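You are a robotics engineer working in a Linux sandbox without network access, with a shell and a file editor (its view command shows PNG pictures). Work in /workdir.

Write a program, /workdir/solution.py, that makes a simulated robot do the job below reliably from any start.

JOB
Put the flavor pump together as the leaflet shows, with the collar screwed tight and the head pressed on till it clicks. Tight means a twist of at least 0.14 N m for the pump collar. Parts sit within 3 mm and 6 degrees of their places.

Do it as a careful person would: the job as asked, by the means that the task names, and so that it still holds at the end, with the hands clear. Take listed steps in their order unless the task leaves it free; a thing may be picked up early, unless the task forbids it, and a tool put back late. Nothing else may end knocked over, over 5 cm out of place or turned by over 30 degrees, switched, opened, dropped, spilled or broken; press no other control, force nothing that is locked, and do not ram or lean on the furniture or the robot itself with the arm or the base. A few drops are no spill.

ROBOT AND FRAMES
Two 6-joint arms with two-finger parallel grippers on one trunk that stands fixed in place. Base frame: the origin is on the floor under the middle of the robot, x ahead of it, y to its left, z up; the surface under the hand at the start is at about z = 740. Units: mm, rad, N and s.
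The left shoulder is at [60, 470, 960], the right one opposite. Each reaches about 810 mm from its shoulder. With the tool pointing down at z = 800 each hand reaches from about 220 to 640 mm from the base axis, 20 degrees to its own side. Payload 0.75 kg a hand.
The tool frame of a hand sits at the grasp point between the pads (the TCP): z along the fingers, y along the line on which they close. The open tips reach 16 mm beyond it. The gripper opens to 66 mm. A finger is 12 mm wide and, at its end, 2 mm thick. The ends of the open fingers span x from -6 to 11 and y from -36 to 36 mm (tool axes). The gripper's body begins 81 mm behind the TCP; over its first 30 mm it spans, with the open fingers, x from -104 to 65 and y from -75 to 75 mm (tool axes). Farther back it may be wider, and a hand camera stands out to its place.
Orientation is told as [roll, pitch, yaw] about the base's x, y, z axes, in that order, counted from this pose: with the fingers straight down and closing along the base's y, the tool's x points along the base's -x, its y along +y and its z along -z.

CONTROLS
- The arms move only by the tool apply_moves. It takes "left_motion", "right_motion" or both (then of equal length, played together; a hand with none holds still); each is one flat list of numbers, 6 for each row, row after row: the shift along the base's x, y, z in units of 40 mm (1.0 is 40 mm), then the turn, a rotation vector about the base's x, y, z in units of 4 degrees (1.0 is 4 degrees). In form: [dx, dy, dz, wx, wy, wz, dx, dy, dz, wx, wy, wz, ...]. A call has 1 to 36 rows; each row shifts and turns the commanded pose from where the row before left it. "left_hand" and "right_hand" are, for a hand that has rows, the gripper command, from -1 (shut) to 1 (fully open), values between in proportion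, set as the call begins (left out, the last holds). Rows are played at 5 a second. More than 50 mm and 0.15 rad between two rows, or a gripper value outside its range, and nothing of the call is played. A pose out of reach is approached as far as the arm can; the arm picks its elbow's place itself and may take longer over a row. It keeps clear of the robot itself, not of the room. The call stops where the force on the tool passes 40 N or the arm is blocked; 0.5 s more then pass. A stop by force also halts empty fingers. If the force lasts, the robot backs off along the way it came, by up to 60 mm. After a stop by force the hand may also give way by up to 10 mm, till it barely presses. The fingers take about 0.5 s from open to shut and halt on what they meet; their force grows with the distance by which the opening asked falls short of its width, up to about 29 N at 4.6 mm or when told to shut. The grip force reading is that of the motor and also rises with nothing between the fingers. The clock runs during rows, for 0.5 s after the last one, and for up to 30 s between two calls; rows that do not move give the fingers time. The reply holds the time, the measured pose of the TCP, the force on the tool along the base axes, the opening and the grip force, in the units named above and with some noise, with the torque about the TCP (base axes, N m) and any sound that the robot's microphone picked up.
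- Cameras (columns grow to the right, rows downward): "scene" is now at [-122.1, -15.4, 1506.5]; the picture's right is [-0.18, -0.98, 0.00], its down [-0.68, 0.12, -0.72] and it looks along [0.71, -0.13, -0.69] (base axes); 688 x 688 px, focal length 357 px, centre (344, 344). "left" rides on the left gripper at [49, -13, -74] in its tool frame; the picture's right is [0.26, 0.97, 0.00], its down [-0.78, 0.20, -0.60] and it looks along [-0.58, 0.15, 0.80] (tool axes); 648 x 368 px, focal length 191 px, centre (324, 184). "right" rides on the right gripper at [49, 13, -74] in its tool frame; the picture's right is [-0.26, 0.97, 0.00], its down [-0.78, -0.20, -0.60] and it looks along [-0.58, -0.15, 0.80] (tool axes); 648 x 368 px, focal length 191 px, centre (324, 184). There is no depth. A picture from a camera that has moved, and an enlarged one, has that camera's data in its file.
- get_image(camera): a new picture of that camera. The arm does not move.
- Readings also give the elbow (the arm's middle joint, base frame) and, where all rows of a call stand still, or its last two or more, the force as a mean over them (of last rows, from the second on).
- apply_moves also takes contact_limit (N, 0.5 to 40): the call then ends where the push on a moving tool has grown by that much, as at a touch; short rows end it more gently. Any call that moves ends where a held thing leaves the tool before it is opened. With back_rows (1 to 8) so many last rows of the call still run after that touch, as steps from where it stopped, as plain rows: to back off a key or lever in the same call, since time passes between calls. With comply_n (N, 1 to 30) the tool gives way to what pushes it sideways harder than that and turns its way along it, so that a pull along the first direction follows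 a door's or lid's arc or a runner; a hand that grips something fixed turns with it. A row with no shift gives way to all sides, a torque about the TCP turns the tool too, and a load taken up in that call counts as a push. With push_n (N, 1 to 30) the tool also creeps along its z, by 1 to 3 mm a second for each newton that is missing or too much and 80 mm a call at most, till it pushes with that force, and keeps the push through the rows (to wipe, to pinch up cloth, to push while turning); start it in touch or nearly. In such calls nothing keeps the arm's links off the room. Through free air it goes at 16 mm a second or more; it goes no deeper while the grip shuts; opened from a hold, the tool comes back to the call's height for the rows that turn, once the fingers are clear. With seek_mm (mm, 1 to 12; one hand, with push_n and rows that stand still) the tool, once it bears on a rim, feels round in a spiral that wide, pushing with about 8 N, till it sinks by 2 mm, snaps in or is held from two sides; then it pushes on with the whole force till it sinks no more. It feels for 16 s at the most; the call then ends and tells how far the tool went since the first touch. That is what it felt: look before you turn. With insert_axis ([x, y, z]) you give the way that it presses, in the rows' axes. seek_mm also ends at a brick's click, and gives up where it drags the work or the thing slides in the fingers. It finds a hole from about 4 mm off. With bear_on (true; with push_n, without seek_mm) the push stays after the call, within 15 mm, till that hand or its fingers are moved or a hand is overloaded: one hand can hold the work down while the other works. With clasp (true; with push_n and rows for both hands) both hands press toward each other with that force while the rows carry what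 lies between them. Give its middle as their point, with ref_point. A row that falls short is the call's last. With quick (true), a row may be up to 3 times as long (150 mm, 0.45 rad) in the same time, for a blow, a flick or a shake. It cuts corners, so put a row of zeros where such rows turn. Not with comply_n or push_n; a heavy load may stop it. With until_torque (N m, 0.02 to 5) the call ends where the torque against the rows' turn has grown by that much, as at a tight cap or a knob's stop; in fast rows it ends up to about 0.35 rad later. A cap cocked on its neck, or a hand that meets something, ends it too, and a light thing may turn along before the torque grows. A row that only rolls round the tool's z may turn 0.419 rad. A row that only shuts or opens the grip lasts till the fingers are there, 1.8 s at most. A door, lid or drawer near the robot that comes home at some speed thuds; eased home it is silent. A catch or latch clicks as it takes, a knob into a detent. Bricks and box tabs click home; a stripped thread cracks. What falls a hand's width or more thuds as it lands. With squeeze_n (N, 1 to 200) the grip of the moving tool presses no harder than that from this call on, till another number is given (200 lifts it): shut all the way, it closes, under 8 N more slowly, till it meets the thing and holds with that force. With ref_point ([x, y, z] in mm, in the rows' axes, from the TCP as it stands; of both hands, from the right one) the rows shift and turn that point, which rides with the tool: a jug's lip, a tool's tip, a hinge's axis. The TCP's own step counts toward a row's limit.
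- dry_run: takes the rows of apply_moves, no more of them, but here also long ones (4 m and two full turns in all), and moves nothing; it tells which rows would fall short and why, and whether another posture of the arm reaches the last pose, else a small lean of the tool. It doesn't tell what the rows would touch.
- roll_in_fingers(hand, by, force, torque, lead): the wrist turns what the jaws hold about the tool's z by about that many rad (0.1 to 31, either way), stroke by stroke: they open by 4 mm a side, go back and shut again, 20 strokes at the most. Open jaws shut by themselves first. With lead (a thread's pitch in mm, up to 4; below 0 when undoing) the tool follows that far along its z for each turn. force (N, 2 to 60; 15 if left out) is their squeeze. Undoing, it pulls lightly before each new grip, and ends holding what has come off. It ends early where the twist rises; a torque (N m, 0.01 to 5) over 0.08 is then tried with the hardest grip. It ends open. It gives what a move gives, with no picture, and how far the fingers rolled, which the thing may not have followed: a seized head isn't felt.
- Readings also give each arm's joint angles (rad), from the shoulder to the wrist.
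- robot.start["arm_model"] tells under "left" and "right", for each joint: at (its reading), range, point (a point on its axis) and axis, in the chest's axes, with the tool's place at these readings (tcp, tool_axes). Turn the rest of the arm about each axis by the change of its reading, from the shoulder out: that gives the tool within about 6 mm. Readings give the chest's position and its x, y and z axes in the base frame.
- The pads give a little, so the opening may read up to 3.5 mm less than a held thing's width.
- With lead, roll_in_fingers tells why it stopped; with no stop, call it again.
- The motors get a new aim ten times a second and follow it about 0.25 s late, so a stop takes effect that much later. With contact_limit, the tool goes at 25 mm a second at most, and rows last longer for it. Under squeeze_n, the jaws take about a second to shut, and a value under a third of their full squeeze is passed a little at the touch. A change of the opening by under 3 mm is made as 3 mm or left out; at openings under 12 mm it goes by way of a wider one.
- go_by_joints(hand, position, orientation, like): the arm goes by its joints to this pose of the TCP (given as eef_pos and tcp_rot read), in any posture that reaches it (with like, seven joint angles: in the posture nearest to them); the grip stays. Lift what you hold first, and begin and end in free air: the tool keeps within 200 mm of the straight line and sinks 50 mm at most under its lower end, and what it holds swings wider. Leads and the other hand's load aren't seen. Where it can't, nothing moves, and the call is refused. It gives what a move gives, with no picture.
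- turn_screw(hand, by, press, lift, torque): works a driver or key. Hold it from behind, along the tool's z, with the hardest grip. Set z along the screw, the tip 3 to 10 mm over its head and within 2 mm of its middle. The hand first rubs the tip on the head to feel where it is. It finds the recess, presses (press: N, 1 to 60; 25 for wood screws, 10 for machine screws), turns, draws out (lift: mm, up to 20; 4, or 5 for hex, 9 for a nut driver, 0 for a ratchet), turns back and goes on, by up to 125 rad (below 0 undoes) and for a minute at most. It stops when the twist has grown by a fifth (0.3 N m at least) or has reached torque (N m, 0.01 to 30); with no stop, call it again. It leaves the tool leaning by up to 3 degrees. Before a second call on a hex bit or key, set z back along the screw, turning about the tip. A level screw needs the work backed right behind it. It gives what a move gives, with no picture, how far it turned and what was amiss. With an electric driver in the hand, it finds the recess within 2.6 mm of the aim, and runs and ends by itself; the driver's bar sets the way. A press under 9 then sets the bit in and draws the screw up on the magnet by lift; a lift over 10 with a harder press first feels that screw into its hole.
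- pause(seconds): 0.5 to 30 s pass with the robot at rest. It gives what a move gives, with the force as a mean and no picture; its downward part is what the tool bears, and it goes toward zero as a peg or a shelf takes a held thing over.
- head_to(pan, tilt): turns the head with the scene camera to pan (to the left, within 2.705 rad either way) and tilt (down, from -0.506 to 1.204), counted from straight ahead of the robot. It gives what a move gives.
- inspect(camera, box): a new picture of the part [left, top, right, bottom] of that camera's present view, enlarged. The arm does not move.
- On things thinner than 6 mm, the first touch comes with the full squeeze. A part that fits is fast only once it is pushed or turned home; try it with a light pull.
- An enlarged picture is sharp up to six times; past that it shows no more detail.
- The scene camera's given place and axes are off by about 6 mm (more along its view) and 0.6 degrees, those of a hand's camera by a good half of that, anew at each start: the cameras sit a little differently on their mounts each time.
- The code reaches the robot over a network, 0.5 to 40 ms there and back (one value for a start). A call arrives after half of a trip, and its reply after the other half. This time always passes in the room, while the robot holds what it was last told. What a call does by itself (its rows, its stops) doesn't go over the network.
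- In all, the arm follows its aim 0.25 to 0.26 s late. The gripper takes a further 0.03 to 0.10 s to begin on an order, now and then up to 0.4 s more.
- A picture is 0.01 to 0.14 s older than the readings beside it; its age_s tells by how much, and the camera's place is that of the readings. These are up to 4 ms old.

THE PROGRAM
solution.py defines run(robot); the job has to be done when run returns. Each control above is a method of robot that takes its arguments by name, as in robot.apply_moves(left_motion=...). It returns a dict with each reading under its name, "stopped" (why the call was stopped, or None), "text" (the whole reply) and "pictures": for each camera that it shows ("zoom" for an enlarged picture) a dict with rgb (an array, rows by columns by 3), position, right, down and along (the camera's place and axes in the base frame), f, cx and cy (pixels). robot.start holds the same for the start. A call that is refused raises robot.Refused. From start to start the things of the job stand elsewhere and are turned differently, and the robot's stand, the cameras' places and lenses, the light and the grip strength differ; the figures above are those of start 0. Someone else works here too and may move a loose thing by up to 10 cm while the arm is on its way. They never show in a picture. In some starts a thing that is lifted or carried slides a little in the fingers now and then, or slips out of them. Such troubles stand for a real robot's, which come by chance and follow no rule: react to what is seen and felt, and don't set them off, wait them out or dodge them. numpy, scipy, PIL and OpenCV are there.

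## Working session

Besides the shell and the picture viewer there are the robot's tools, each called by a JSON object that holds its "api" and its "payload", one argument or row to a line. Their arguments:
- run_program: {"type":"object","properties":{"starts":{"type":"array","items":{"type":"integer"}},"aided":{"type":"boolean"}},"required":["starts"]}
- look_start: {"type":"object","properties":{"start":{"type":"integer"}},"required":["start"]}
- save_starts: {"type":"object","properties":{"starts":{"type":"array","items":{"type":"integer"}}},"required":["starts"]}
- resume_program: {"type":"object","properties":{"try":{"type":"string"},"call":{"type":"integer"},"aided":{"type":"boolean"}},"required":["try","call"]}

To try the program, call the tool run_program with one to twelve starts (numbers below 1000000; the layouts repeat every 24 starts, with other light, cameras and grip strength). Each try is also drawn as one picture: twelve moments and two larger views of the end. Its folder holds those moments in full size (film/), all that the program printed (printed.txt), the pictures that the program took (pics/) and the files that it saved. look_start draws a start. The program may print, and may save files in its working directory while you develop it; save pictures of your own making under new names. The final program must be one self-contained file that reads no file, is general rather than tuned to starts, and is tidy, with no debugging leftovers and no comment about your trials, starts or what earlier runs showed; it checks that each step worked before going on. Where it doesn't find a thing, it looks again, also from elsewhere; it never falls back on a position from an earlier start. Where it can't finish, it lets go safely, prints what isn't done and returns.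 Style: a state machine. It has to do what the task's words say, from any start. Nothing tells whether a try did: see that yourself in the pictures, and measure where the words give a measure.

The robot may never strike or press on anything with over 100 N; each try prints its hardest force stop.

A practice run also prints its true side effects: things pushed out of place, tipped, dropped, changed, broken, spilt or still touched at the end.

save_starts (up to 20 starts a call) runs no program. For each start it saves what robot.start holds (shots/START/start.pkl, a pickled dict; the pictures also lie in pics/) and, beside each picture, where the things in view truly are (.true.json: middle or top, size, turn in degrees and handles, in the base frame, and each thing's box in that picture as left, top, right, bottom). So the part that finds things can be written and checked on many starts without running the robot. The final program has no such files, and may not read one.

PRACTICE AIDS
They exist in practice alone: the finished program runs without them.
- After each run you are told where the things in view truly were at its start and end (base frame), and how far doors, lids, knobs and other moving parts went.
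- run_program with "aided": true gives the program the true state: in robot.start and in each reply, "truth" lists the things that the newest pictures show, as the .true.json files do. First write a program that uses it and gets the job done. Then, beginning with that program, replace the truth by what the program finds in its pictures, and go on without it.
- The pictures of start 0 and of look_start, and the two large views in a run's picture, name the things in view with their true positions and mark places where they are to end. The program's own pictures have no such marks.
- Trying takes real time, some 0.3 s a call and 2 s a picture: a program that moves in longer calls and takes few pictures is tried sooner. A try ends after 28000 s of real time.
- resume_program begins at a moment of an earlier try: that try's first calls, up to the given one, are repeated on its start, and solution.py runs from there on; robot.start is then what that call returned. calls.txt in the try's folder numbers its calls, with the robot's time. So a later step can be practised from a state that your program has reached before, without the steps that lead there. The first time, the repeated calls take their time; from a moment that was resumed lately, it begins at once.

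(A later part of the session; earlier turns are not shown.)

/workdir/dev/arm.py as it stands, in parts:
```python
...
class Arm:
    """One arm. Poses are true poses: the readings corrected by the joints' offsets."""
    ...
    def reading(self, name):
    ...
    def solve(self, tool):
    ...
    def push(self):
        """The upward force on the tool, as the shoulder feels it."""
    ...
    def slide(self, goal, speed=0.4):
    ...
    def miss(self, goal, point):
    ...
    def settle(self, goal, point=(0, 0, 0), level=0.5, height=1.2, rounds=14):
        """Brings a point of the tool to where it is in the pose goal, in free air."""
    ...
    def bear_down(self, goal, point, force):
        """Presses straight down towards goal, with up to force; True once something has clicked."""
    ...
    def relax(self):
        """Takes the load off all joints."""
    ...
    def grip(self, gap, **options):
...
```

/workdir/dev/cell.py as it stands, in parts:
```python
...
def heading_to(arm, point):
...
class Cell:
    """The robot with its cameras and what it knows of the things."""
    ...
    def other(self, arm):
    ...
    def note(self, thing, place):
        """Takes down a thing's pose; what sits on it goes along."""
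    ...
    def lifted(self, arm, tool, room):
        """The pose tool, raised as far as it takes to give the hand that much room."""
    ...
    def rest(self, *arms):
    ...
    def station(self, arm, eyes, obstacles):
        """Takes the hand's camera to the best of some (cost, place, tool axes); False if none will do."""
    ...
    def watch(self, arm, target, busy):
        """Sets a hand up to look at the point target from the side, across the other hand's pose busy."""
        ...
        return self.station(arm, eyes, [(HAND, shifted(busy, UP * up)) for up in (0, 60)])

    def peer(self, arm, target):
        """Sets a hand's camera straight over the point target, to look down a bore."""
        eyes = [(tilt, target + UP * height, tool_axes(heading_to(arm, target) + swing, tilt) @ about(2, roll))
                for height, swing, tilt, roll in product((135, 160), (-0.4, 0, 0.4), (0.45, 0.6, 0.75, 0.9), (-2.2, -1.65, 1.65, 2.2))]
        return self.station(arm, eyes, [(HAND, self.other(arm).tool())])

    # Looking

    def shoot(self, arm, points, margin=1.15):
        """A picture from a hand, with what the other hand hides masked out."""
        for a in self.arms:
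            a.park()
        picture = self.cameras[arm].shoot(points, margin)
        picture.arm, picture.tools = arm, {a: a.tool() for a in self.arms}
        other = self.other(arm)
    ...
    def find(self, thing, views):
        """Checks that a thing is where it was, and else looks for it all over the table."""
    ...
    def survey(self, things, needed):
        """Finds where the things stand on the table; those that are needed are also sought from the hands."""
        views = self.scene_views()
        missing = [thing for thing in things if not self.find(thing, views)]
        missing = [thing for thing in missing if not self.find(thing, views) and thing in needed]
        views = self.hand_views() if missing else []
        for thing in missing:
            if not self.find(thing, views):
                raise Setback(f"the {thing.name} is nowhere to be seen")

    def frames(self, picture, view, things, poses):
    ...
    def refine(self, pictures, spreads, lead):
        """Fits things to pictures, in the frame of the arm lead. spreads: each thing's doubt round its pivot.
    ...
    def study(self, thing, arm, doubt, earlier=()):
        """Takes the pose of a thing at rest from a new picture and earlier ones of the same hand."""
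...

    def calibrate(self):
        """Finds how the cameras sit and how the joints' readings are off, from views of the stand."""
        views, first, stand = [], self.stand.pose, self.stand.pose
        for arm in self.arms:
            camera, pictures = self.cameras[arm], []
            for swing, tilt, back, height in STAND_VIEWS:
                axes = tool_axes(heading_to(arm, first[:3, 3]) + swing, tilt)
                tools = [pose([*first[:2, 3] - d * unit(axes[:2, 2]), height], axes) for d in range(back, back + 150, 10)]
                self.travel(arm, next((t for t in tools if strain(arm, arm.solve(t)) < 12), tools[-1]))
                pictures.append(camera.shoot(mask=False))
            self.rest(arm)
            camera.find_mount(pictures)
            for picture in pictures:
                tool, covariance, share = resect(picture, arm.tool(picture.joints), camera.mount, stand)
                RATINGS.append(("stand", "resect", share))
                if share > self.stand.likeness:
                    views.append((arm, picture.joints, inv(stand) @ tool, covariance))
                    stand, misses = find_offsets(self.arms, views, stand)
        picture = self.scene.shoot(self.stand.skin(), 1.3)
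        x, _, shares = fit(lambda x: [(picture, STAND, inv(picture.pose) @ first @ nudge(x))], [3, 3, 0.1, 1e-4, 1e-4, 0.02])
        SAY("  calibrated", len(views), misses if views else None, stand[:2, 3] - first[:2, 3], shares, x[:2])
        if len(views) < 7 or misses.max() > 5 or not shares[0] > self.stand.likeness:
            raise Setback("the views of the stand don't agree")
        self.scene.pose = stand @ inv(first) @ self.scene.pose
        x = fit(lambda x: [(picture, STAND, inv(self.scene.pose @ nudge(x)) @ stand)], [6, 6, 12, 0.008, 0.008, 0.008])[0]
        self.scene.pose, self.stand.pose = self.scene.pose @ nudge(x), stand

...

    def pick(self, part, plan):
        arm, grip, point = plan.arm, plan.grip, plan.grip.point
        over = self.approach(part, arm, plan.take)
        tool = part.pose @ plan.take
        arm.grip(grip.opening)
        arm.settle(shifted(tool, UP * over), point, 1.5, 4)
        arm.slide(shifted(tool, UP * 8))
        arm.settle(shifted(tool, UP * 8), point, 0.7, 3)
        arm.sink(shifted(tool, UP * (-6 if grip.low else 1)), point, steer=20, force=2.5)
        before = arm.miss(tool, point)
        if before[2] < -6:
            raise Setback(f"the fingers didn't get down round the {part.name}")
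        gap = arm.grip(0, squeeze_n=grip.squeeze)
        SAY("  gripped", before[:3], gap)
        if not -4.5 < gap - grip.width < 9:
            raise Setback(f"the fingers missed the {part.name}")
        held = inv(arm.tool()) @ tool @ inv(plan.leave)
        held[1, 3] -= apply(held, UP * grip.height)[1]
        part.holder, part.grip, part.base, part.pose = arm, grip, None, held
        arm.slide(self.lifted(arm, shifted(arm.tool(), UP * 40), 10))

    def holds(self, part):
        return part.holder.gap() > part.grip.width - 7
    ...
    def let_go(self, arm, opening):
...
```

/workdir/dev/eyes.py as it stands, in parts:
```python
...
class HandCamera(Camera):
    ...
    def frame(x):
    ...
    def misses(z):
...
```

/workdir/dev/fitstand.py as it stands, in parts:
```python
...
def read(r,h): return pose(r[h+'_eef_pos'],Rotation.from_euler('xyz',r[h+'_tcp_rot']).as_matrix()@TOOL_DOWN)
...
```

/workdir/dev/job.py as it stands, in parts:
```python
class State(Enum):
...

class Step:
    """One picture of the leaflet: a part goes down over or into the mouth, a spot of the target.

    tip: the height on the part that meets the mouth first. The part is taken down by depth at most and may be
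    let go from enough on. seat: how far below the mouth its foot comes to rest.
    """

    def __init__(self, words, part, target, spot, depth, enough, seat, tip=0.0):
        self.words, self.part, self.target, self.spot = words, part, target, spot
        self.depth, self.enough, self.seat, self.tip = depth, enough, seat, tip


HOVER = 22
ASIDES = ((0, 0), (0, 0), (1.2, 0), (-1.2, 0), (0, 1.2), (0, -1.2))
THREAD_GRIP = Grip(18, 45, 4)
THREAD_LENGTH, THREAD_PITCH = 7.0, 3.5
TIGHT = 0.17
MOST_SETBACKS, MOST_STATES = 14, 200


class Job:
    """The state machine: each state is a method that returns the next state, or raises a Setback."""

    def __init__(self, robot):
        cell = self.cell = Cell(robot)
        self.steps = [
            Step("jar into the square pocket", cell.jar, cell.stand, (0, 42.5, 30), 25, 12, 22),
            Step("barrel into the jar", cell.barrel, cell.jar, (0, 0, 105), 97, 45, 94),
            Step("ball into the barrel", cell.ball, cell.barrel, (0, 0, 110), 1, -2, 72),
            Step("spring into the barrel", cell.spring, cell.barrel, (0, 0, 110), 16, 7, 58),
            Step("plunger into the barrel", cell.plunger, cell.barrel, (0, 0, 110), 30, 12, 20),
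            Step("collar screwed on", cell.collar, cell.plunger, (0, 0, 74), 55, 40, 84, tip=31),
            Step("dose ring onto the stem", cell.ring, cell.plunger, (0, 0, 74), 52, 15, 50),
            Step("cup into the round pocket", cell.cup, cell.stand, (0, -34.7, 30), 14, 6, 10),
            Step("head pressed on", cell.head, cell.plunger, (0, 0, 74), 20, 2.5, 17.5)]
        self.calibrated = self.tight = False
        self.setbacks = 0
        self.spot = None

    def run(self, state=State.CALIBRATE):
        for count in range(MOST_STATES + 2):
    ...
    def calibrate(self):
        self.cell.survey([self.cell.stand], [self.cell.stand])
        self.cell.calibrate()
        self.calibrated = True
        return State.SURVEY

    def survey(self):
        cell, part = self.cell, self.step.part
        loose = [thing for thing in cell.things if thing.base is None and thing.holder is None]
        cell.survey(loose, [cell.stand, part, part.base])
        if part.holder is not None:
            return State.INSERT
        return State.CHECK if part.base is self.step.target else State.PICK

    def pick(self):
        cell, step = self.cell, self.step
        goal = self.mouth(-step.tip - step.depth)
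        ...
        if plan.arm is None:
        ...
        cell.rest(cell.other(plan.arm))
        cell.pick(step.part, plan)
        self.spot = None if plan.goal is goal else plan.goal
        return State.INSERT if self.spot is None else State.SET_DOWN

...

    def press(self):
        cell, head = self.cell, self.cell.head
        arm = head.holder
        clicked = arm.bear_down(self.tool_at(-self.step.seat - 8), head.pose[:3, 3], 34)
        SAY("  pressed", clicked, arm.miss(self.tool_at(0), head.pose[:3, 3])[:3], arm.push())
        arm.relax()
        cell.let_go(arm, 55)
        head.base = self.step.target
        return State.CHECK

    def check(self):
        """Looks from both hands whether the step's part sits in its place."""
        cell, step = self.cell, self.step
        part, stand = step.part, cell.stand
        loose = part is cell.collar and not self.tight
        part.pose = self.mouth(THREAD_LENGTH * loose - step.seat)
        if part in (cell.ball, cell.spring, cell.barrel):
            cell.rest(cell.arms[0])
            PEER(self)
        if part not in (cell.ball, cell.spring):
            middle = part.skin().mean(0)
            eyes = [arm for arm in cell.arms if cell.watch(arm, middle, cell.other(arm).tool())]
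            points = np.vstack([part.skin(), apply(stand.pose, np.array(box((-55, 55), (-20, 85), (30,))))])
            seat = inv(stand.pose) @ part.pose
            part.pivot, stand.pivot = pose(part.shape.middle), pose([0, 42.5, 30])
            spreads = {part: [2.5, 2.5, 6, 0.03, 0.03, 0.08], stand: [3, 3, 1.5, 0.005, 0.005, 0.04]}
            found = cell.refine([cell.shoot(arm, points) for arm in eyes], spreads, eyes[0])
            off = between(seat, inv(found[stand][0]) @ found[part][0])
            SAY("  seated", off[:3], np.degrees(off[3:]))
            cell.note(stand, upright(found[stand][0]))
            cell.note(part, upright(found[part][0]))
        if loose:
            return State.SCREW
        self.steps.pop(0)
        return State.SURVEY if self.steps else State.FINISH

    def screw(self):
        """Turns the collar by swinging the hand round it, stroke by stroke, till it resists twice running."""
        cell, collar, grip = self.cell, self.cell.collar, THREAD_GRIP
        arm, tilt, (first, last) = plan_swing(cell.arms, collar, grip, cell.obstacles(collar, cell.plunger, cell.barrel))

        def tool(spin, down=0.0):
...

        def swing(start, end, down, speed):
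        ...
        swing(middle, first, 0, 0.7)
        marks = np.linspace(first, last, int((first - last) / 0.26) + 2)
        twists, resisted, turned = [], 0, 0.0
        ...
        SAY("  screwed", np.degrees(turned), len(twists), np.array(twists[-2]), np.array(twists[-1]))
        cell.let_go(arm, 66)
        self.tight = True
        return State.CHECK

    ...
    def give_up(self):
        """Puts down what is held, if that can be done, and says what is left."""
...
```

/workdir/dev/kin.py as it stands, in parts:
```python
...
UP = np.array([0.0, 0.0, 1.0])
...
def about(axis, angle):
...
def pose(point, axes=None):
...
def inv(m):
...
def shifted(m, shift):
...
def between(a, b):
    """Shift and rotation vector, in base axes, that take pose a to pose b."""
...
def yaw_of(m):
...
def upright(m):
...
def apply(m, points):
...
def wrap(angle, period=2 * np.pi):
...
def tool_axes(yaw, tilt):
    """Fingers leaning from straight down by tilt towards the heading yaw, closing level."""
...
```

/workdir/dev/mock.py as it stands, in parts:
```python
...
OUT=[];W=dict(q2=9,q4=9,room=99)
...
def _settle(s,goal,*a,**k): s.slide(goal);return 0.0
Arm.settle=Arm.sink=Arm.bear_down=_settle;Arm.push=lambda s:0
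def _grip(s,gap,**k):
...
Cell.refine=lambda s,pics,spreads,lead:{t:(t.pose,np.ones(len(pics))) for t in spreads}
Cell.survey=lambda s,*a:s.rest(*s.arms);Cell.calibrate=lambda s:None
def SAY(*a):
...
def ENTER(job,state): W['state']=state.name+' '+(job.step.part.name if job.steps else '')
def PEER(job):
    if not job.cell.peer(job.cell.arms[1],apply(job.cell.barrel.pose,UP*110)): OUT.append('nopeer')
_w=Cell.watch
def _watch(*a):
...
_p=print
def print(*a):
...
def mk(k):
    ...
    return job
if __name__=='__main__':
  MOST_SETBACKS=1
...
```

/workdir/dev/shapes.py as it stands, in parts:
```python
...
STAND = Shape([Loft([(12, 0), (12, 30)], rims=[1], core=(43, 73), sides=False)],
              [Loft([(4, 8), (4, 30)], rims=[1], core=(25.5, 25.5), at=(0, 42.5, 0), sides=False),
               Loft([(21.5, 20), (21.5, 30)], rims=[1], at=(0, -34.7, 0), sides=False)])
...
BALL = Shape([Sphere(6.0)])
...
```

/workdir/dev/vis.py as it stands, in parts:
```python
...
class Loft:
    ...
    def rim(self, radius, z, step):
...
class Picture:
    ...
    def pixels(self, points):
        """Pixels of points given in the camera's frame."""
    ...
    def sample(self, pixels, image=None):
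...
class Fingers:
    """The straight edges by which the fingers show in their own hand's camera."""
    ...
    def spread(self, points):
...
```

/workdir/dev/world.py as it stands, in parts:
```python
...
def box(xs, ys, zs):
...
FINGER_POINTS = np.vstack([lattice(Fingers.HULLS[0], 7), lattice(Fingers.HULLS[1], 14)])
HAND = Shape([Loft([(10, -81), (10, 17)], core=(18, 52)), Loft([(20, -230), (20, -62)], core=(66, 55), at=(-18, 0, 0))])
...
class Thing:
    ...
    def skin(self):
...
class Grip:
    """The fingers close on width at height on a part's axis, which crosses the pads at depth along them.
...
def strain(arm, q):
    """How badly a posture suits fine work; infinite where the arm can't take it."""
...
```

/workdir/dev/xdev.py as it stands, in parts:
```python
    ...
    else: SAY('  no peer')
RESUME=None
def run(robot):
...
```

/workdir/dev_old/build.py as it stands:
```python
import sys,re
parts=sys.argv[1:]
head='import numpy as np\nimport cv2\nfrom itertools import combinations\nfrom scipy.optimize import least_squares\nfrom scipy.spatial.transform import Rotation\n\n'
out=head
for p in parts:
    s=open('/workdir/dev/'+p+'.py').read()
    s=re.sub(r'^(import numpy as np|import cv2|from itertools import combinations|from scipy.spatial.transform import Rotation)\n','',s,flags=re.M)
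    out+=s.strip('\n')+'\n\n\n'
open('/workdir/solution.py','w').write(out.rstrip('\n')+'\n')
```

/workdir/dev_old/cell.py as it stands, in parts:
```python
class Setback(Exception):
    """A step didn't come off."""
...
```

```bash
cd /workdir/dev; python3 - <<'EOF'
s=open('cell.py').read()
a=s.index('    def peer(');b=s.index('    # Looking')
s=s[:a]+'''    def peer(self, arm, target):
        """Sets a hand's camera straight over the point target, to look down past the fingers."""
        camera, eyes = self.cameras[arm], []
        fingers = np.vstack(Fingers(66).spread(FINGER_POINTS)) - camera.mount[:3, 3]
        for swing, tilt, roll in product((-0.4, 0, 0.4), (0.45, 0.6, 0.75, 0.9), (-2.4, -2, -1.6, 1.6, 2, 2.4)):
            axes = tool_axes(heading_to(arm, target) + swing, tilt) @ about(2, roll)
            pixel = camera.whole.pixels(-100 * (axes @ camera.mount[:3, :3])[2])
            if np.hypot(*(fingers @ axes.T)[:, :2].T).min() > 12 and (np.abs(pixel / camera.whole.size - 0.5) < 0.38).all():
                eyes += [(tilt, target + UP * height, axes) for height in (135, 160)]
        return self.station(arm, eyes, [(HAND, self.other(arm).tool())])

'''+s[b:]
s=s.replace('''        picture = self.scene.shoot(self.stand.skin(), 1.3)''','''        picture = self.scene.shoot(self.stand.skin(), 2.5)''')
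s=s.replace('''        if len(views) < 7 or misses.max() > 5 or not shares[0] > self.stand.likeness:''','''        if len(views) < 7 or misses.max() > 4 or not shares[0] > 0.8 * self.stand.likeness:''')
s=s.replace('''        """Finds where the things stand on the table; those that are needed are also sought from the hands."""
''','''        """Finds the things on the table. Those that are needed are also sought from the hands; returns the missing."""
''')
s=s.replace('''        for thing in missing:
            if not self.find(thing, views):
                raise Setback(f"the {thing.name} is nowhere to be seen")
''','''        return [thing for thing in missing if not self.find(thing, views)]
''')
s=s.replace('''    def pick(self, part, plan):
''','''    def take(self, part, plan):
        """Closes the fingers on a part, without lifting it."""
''')
s=s.replace('''        arm.slide(self.lifted(arm, shifted(arm.tool(), UP * 40), 10))

''','''
''')
s=s.replace('''    def calibrate(self):''','''    def in_barrel(self, part):
        """Looks down the barrel for the ball or the spring, whose steel stands out from its white."""
        barrel, mouth = self.barrel, UP * 110
        for arm in sorted(self.arms, key=lambda a: np.linalg.norm(a.kin.shoulder - barrel.pose[:3, 3])):
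            self.rest(self.other(arm))
            if self.peer(arm, apply(barrel.pose, mouth)):
                break
        picture = self.shoot(arm, apply(barrel.pose, mouth + box((-22, 22), (-22, 22), (0,))))
        barrel.pivot = pose(mouth)
        place, shares = self.refine([picture], {barrel: [3, 3, 1.5, 0.01, 0.01, 1e-6]}, arm)[barrel]

        def brightness(rings):
            points = np.vstack([BALL.solids[0].rim(radius, z, 0.3 * radius)[0] for radius, z in rings])
            return picture.sample(picture.pixels(apply(inv(picture.pose) @ place, points))[None])[0, :, 0]

        rings = [(1, 44), (2.5, 44), (4, 44)] if part is self.ball else [(8, 60), (8, 70), (8, 80), (8, 88)]
        steel = np.mean(np.abs(brightness(rings) - np.median(brightness([(15, 97)]))) > 0.23)
        SAY("  steel", steel)
        return shares[0] > barrel.likeness and steel > 0.3

    def calibrate(self):''')
open('cell.py','w').write(s)

s=open('job.py').read()
a=s.index('class Step:');b=s.index('    def calibrate(self):')
s=s[:a]+'''class Step:
    """One picture of the leaflet: a part goes down over or into a mouth and ends at seat, in the stand's frame.

    mouth: its height on the target. tip: the height on the part that meets it first. The part is taken down by
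    depth at most and may be let go from enough on.
    """

    def __init__(self, words, part, seat, target, mouth, depth, enough, tip=0.0):
        self.words, self.part, self.seat, self.target = words, part, np.array(seat), target
        self.spot = np.append(self.seat[:2] * (target.shape is STAND), mouth)
        self.depth, self.enough, self.tip = depth, enough, tip


HOVER = 22
ASIDES = ((0, 0), (0, 0), (1.2, 0), (-1.2, 0), (0, 1.2), (0, -1.2))
THREAD_GRIP = Grip(18, 45, 4)
THREAD_LENGTH, THREAD_PITCH = 7.0, 3.5
TIGHT = 0.25
HARDEST_PRESS = 34
MOST_SETBACKS, MOST_STATES = 7, 200


class Job:
    """The state machine: each state is a method that returns the next state, or raises a Setback."""

    def __init__(self, robot):
        cell = self.cell = Cell(robot)
        self.steps = [
            Step("jar into the square pocket", cell.jar, (0, 42.5, 8), cell.stand, 30, 25, 12),
            Step("barrel into the jar", cell.barrel, (0, 42.5, 19.5), cell.jar, 105, 97, 45),
            Step("ball into the barrel", cell.ball, (0, 42.5, 57), cell.barrel, 110, 1, -2),
            Step("spring into the barrel", cell.spring, (0, 42.5, 71), cell.barrel, 110, 16, 7),
            Step("plunger into the barrel", cell.plunger, (0, 42.5, 109), cell.barrel, 110, 30, 12),
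            Step("collar screwed on", cell.collar, (0, 42.5, 99), cell.plunger, 74, 55, 40, tip=31),
            Step("dose ring onto the stem", cell.ring, (0, 42.5, 133), cell.plunger, 74, 52, 15),
            Step("cup into the round pocket", cell.cup, (0, -34.7, 20), cell.stand, 30, 14, 6),
            Step("head pressed on", cell.head, (0, 42.5, 169.5), cell.plunger, 74, 20, 2)]
        self.calibrated = self.tight = self.clicked = False
        self.setbacks = 0
        self.spot = None

    def run(self, state=State.CALIBRATE):
        for count in range(MOST_STATES + 1):
            if state is State.END:
                break
            ENTER(self, state)
            try:
                state = getattr(self, state.name.lower())() if count < MOST_STATES else self.give_up()
            except (Setback, self.cell.link.robot.Refused) as setback:
                print(f"Setback: {setback}")
                self.setbacks += 1
                state = State.RECOVER if self.setbacks <= MOST_SETBACKS else State.GIVE_UP

    @property
    def step(self):
        return self.steps[0]

    def mouth(self, up=0.0):
        """The upright frame of the step's mouth, turned like the stand."""
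        step = self.step
        return pose(apply(step.target.pose, step.spot) + UP * up, about(2, yaw_of(self.cell.stand.pose)))

    def tool_at(self, up, aside=(0, 0)):
        """The tool's pose that holds the part's tip that far above the mouth."""
        return shifted(self.mouth(up - self.step.tip), [*aside, 0]) @ inv(self.step.part.pose)

'''+s[b:]
s=s.replace('''        self.cell.survey([self.cell.stand], [self.cell.stand])
''','''        if self.cell.survey([self.cell.stand], [self.cell.stand]):
            raise Setback("the stand is nowhere to be seen")
''')
s=s.replace('''        cell.survey(loose, [cell.stand, part, part.base])
        if part.holder is not None:
            return State.INSERT
        return State.CHECK if part.base is self.step.target else State.PICK
''','''        missing = cell.survey(loose, [cell.stand, part, part.base])
        for thing in missing:
            if thing is not part:
                raise Setback(f"the {thing.name} is nowhere to be seen")
        if part.holder is not None:
            return State.INSERT
        return State.CHECK if missing or part.base is self.step.target else State.PICK
''')
s=s.replace('''        cell.pick(step.part, plan)
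''','''        on_stem = step.part.base is cell.plunger and step.part is cell.head
        cell.take(step.part, plan)
        if on_stem:
            return State.PRESS
        plan.arm.slide(cell.lifted(plan.arm, shifted(plan.arm.tool(), UP * 40), 10))
''')
a=s.index('    def press(self):');b=s.index('    def screw(self):')
s=s[:a]+'''    def press(self):
        """Turns the head on the stem till its spout points to the cup, and presses it on."""
        cell, head = self.cell, self.cell.head
        arm, foot = head.holder, head.pose[:3, 3]
        level = self.tool_at(arm.miss(self.tool_at(0), foot)[2] * -1)
        if np.abs(arm.miss(level, foot)[3:]).max() > 0.04:
            arm.slide(level)
        if not self.clicked:
            self.clicked = arm.bear_down(self.tool_at(-self.step.depth - 5), foot, HARDEST_PRESS)
        SAY("  pressed", self.clicked, arm.miss(self.tool_at(0), foot)[:3], arm.push())
        arm.relax()
        cell.let_go(arm, 55)
        head.base = self.step.target
        return State.CHECK

    def seating(self, seat):
        """Looks at the step's part from both hands: its pose in the room, or None if it isn't at about its seat."""
        cell, part, stand = self.cell, self.step.part, self.cell.stand
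        middle = apply(stand.pose @ seat, part.shape.middle)
        eyes = [arm for arm in cell.arms if cell.watch(arm, middle, cell.other(arm).tool())] or cell.arms
        part.pose = stand.pose @ seat
        points = np.vstack([part.skin(), apply(stand.pose, np.array(box((-55, 55), (-20, 85), (30,))))])
        part.pivot, stand.pivot = pose(part.shape.middle), pose([0, 42.5, 30])
        spreads = {part: [2.5, 2.5, 6, 0.03, 0.03, 0.08], stand: [3, 3, 1.5, 0.005, 0.005, 0.04]}
        found = cell.refine([cell.shoot(arm, points) for arm in eyes], spreads, eyes[0])
        if not np.nan_to_num(found[stand][1]).max() > stand.likeness:
            raise Setback("the stand isn't where it was")
        cell.note(stand, upright(found[stand][0]))
        return stand.pose @ inv(found[stand][0]) @ found[part][0] if np.nanmean(found[part][1]) > part.likeness else None

    def check(self):
        """Sees whether the step's part sits in its place, and goes on to the next step if it does."""
        cell, step = self.cell, self.step
        part, loose = step.part, step.part is cell.collar and not self.tight
        seat = pose(step.seat + UP * THREAD_LENGTH * loose)
        if part in (cell.ball, cell.spring):
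            part.pose = cell.stand.pose @ seat if cell.in_barrel(part) else None
        else:
            part.pose = self.seating(seat)
        part.base = None if part.pose is None else step.target
        if part.pose is None:
            raise Setback(f"the {part.name} isn't in its place")
        off = between(seat, inv(cell.stand.pose) @ part.pose)
        off[5] = wrap(off[5], part.symmetry) if part.symmetry else 0
        SAY("  seated", off[:3], np.degrees(off[3:]))
        sits = np.hypot(*off[:2]) < 5 and off[2] < 3 and np.abs(off[3:]).max() < 0.085
        if not sits or part is cell.head and not self.clicked and self.setbacks < 2:
            print(f"Setback: the {part.name} doesn't sit right")
            self.setbacks += 1
            if self.setbacks > MOST_SETBACKS:
                return State.GIVE_UP
            if part is not cell.collar or loose:
                return State.PICK
            self.tight, loose = False, True
        part.pose = upright(part.pose)
        if loose:
            return State.SCREW
        self.steps.pop(0)
        self.setbacks = 0
        return State.SURVEY if self.steps else State.FINISH

'''+s[b:]
a=s.index('        marks = np.linspace(first');b=s.index('        cell.let_go(arm, 66)')
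s=s[:a]+'''        marks = np.linspace(first, last, int((first - last) / 0.1) + 2)
        twists, turned = [], 0.0
        while not self.tight:
            if turned > 2 * np.pi * (THREAD_LENGTH / THREAD_PITCH + 1.2):
                raise Setback("the collar doesn't get tight")
            if len(twists) % 3 == 2:
                cell.study(collar, arm, 1.5)
            arm.settle(tool(first), grip.point, 1.0, 2.5, 8)
            if abs(arm.grip(0, squeeze_n=grip.squeeze) - grip.width) > 4.5:
                raise Setback("the fingers missed the collar")
            idle, stroke = np.median(twists, axis=0) if twists else np.full(len(marks) - 1, 0.07), []
            for start, end, usual in zip(marks, marks[1:], idle):
                swing(start, end, 2.5, 0.9)
                stroke.append(arm.reading("torque")[2])
                self.tight = stroke[-1] - usual > TIGHT
                if self.tight:
                    break
            STROKES.append((np.degrees(turned), *stroke, *arm.miss(tool(end), grip.point)[:3], collar.pose[2, 3]))
            arm.grip(58)
            twists.append(stroke)
            turned += first - end
            collar.pose = shifted(collar.pose, -UP * THREAD_PITCH * (first - end) / (2 * np.pi))
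            swing(end, middle if self.tight else first, 0, 1.2)
        SAY("  screwed", np.degrees(turned), len(twists), np.concatenate(twists)[-6:])
'''+s[b:]
s=s.replace('''        self.tight = True
        return State.CHECK''','''        return State.CHECK''')
s=s.replace("till it resists twice running.","till it resists.")
open('job.py','w').write(s)
s=open('xdev.py').read()
a=s.index('def PEER(');b=s.index('RESUME=None');s=s[:a]+s[b:]
open('xdev.py','w').write(s)
s=open('mock.py').read()
a=s.index('def PEER(');b=s.index('_w=Cell.watch');s=s[:a]+'''def _inb(c,part):
    for arm in sorted(c.arms, key=lambda a: np.linalg.norm(a.kin.shoulder - c.barrel.pose[:3, 3])):
        c.rest(c.other(arm))
        if c.peer(arm,apply(c.barrel.pose,UP*110)): return True
    OUT.append('nopeer');return True
Cell.in_barrel=_inb
'''+s[b:]
s=s.replace("Cell.survey=lambda s,*a:s.rest(*s.arms)","Cell.survey=lambda s,*a:s.rest(*s.arms) or []").replace("Arm.settle=Arm.sink=Arm.bear_down=_settle","Arm.settle=Arm.sink=_settle;Arm.bear_down=lambda *a:True")
open('mock.py','w').write(s)
EOF
(python3 mock.py 0 2 4 > /tmp/a.txt 2>&1 & python3 mock.py 9 11 12 > /tmp/b.txt 2>&1; wait); cat /tmp/a.txt /tmp/b.txt; python3 build.py xdev
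```

```text
0 jar L6/50 | bar R8/55 | bal R7/20 | nopeer | spr R6/50 | nopeer | plu R6/50 | col L7/50 | sw L11/50/40 | rin L9/45 | cup L2/30 | hea R8/50 q2 0.70 INSERT collar q4 0.31 SCREW collar 6s
2 jar L13/55 | bar R5/40 | bal R3/10 | spr R3/40 | plu R2/40 | col L0/15* | col R3/40 | sw R7/40/50 | rin R4/40 | cup R2/30 | hea R4/40 q2 0.83 INSERT jar q4 0.28 INSERT jar 12s
4 jar L3/40 | bar R6/45 | bal R3/10 | spr R5/45 | plu R4/45 | col L5/45 | sw L8/45/50 | rin R5/45 | cup L3/40 | hea R6/50 q2 0.81 INSERT barrel q4 0.36 SCREW collar 7s
9 jar R5/45 | bar R7/55 | bal R4/10 | spr R6/45 | plu R5/50 | col L2/30* | col R7/50 | sw R11/50/60 | rin R7/45 | cup R1/30 | hea R12/50 q2 0.65 INSERT head q4 0.28 SCREW collar 11s
11 jar L13/60 | bar R8/50 | bal R7/25 | spr R6/50 | plu R6/50 | col L3/35* | col R7/50 | sw R11/50/50 | rin R9/45 | cup L9/50 | hea R8/50 q2 0.64 CHECK ball q4 0.30 SCREW collar 12s
12 jar L9/55 | bar R4/35 | bal R5/20 | spr R2/35 | plu R1/35 | col L0/15* | col R1/35 | sw R6/30/60 | rin R3/30 | cup L4/40 | hea R3/35 q2 0.92 INSERT jar q4 0.37 INSERT jar 13s
```

```bash
cd /workdir/dev; cat > t_peer.py <<'EOF'
exec(open('mock.py').read().replace("__main__","x"))
for k in (0,11,9):
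    job=mk(k);c=job.cell;target=apply(c.stand.pose,[0,42.5,129]);res=[]
    for arm in c.arms:
        camera=c.cameras[arm];fingers=np.vstack(Fingers(66).spread(FINGER_POINTS))-camera.mount[:3,3]
        for swing,tilt,roll in product((-.8,-0.4,0,0.4,.8),np.arange(.4,1.3,.15),np.arange(-3,3.1,.25)):
            axes=tool_axes(heading_to(arm,target)+swing,tilt)@about(2,roll)
            pixel=camera.whole.pixels(-100*(axes@camera.mount[:3,:3])[2])
            d=np.hypot(*(fingers@axes.T)[:,:2].T).min()
            if d>12 and (np.abs(pixel/camera.whole.size-.5)<.38).all():
                tool=pose(target+UP*135-axes@camera.mount[:3,3],axes);q=arm.solve(tool)
                res.append((strain(arm,q),arm.side,swing,tilt,roll,d,q))
    res.sort(key=lambda r:r[0]);_p(k,arm.kin.limits[3:].ravel())
    for r in res[:5]: _p('  ',r[1],np.array([r[0],*r[2:6]]),r[6])
EOF
python3 t_peer.py
```

```text
0 [-3.05  3.05 -1.83  2.2  -3.05  3.05]
   left [ 8.38 -0.4   1.15  3.   15.48] [0.67 0.96 0.85 1.11 0.47 2.02]
   right [ 9.3   0.4   1.15 -3.   15.48] [0.68 0.97 0.83 1.09 0.47 2.04]
   left [10.32 -0.4   1.15 -3.   30.47] [0.65 0.99 0.8  1.09 0.5  1.75]
   left [10.9  -0.4   1.    3.   14.79] [0.68 0.95 0.81 0.76 0.57 2.35]
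   left [10.99  0.4   1.15 -2.75 20.57] [ 0.81  0.99  0.81 -1.1   0.49 -2.28]
11 [-3.05  3.05 -1.83  2.2  -3.05  3.05]
   right [ 7.53  0.4   1.15 -3.   15.48] [0.62 0.95 0.87 1.13 0.46 2.  ]
   right [ 8.97  0.4   1.15  3.   30.47] [0.6  0.98 0.83 1.11 0.49 1.73]
   right [ 9.6   0.4   1.   -3.   14.79] [0.63 0.94 0.83 0.77 0.56 2.34]
   right [10.   -0.4   1.15  2.75 20.57] [ 0.76  0.98  0.83 -1.11  0.49 -2.26]
   right [10.55  0.    1.    2.75 20.87] [0.67 0.91 0.89 0.03 0.34 2.72]
9 [-3.05  3.05 -1.83  2.2  -3.05  3.05]
   right [ 5.61  0.4   1.15 -3.   15.48] [0.59 0.91 0.94 1.19 0.45 1.93]
   right [ 6.17  0.4   1.15  3.   30.47] [0.56 0.94 0.9  1.17 0.48 1.66]
   right [ 6.62  0.4   1.   -3.   14.79] [0.59 0.9  0.9  0.81 0.54 2.29]
   right [ 7.12 -0.4   1.15  2.75 20.57] [ 0.73  0.94  0.9  -1.17  0.48 -2.19]
   right [ 7.33  0.4   1.    3.   30.01] [0.57 0.93 0.86 0.81 0.56 2.  ]
```

```bash
cd /workdir/dev; python3 - <<'EOF'
s=open('cell.py').read()
s=s.replace("product((-0.4, 0, 0.4), (0.45, 0.6, 0.75, 0.9), (-2.4, -2, -1.6, 1.6, 2, 2.4))","product((-0.4, 0, 0.4), np.arange(0.4, 1.2, 0.15), np.arange(-3, 3.1, 0.25))")
open('cell.py','w').write(s)
EOF
python3 mock.py 0 11 | cut -c1-60,150-; python3 build.py xdev
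```

```text
0 jar L6/50 | bar R8/55 | bal R7/20 | spr R6/50 | plu R6/50 .31 SCREW collar 7s
11 jar L13/60 | bar R8/50 | bal R7/25 | spr R6/50 | plu R6/5ERT barrel q4 0.30 SCREW collar 11s
```

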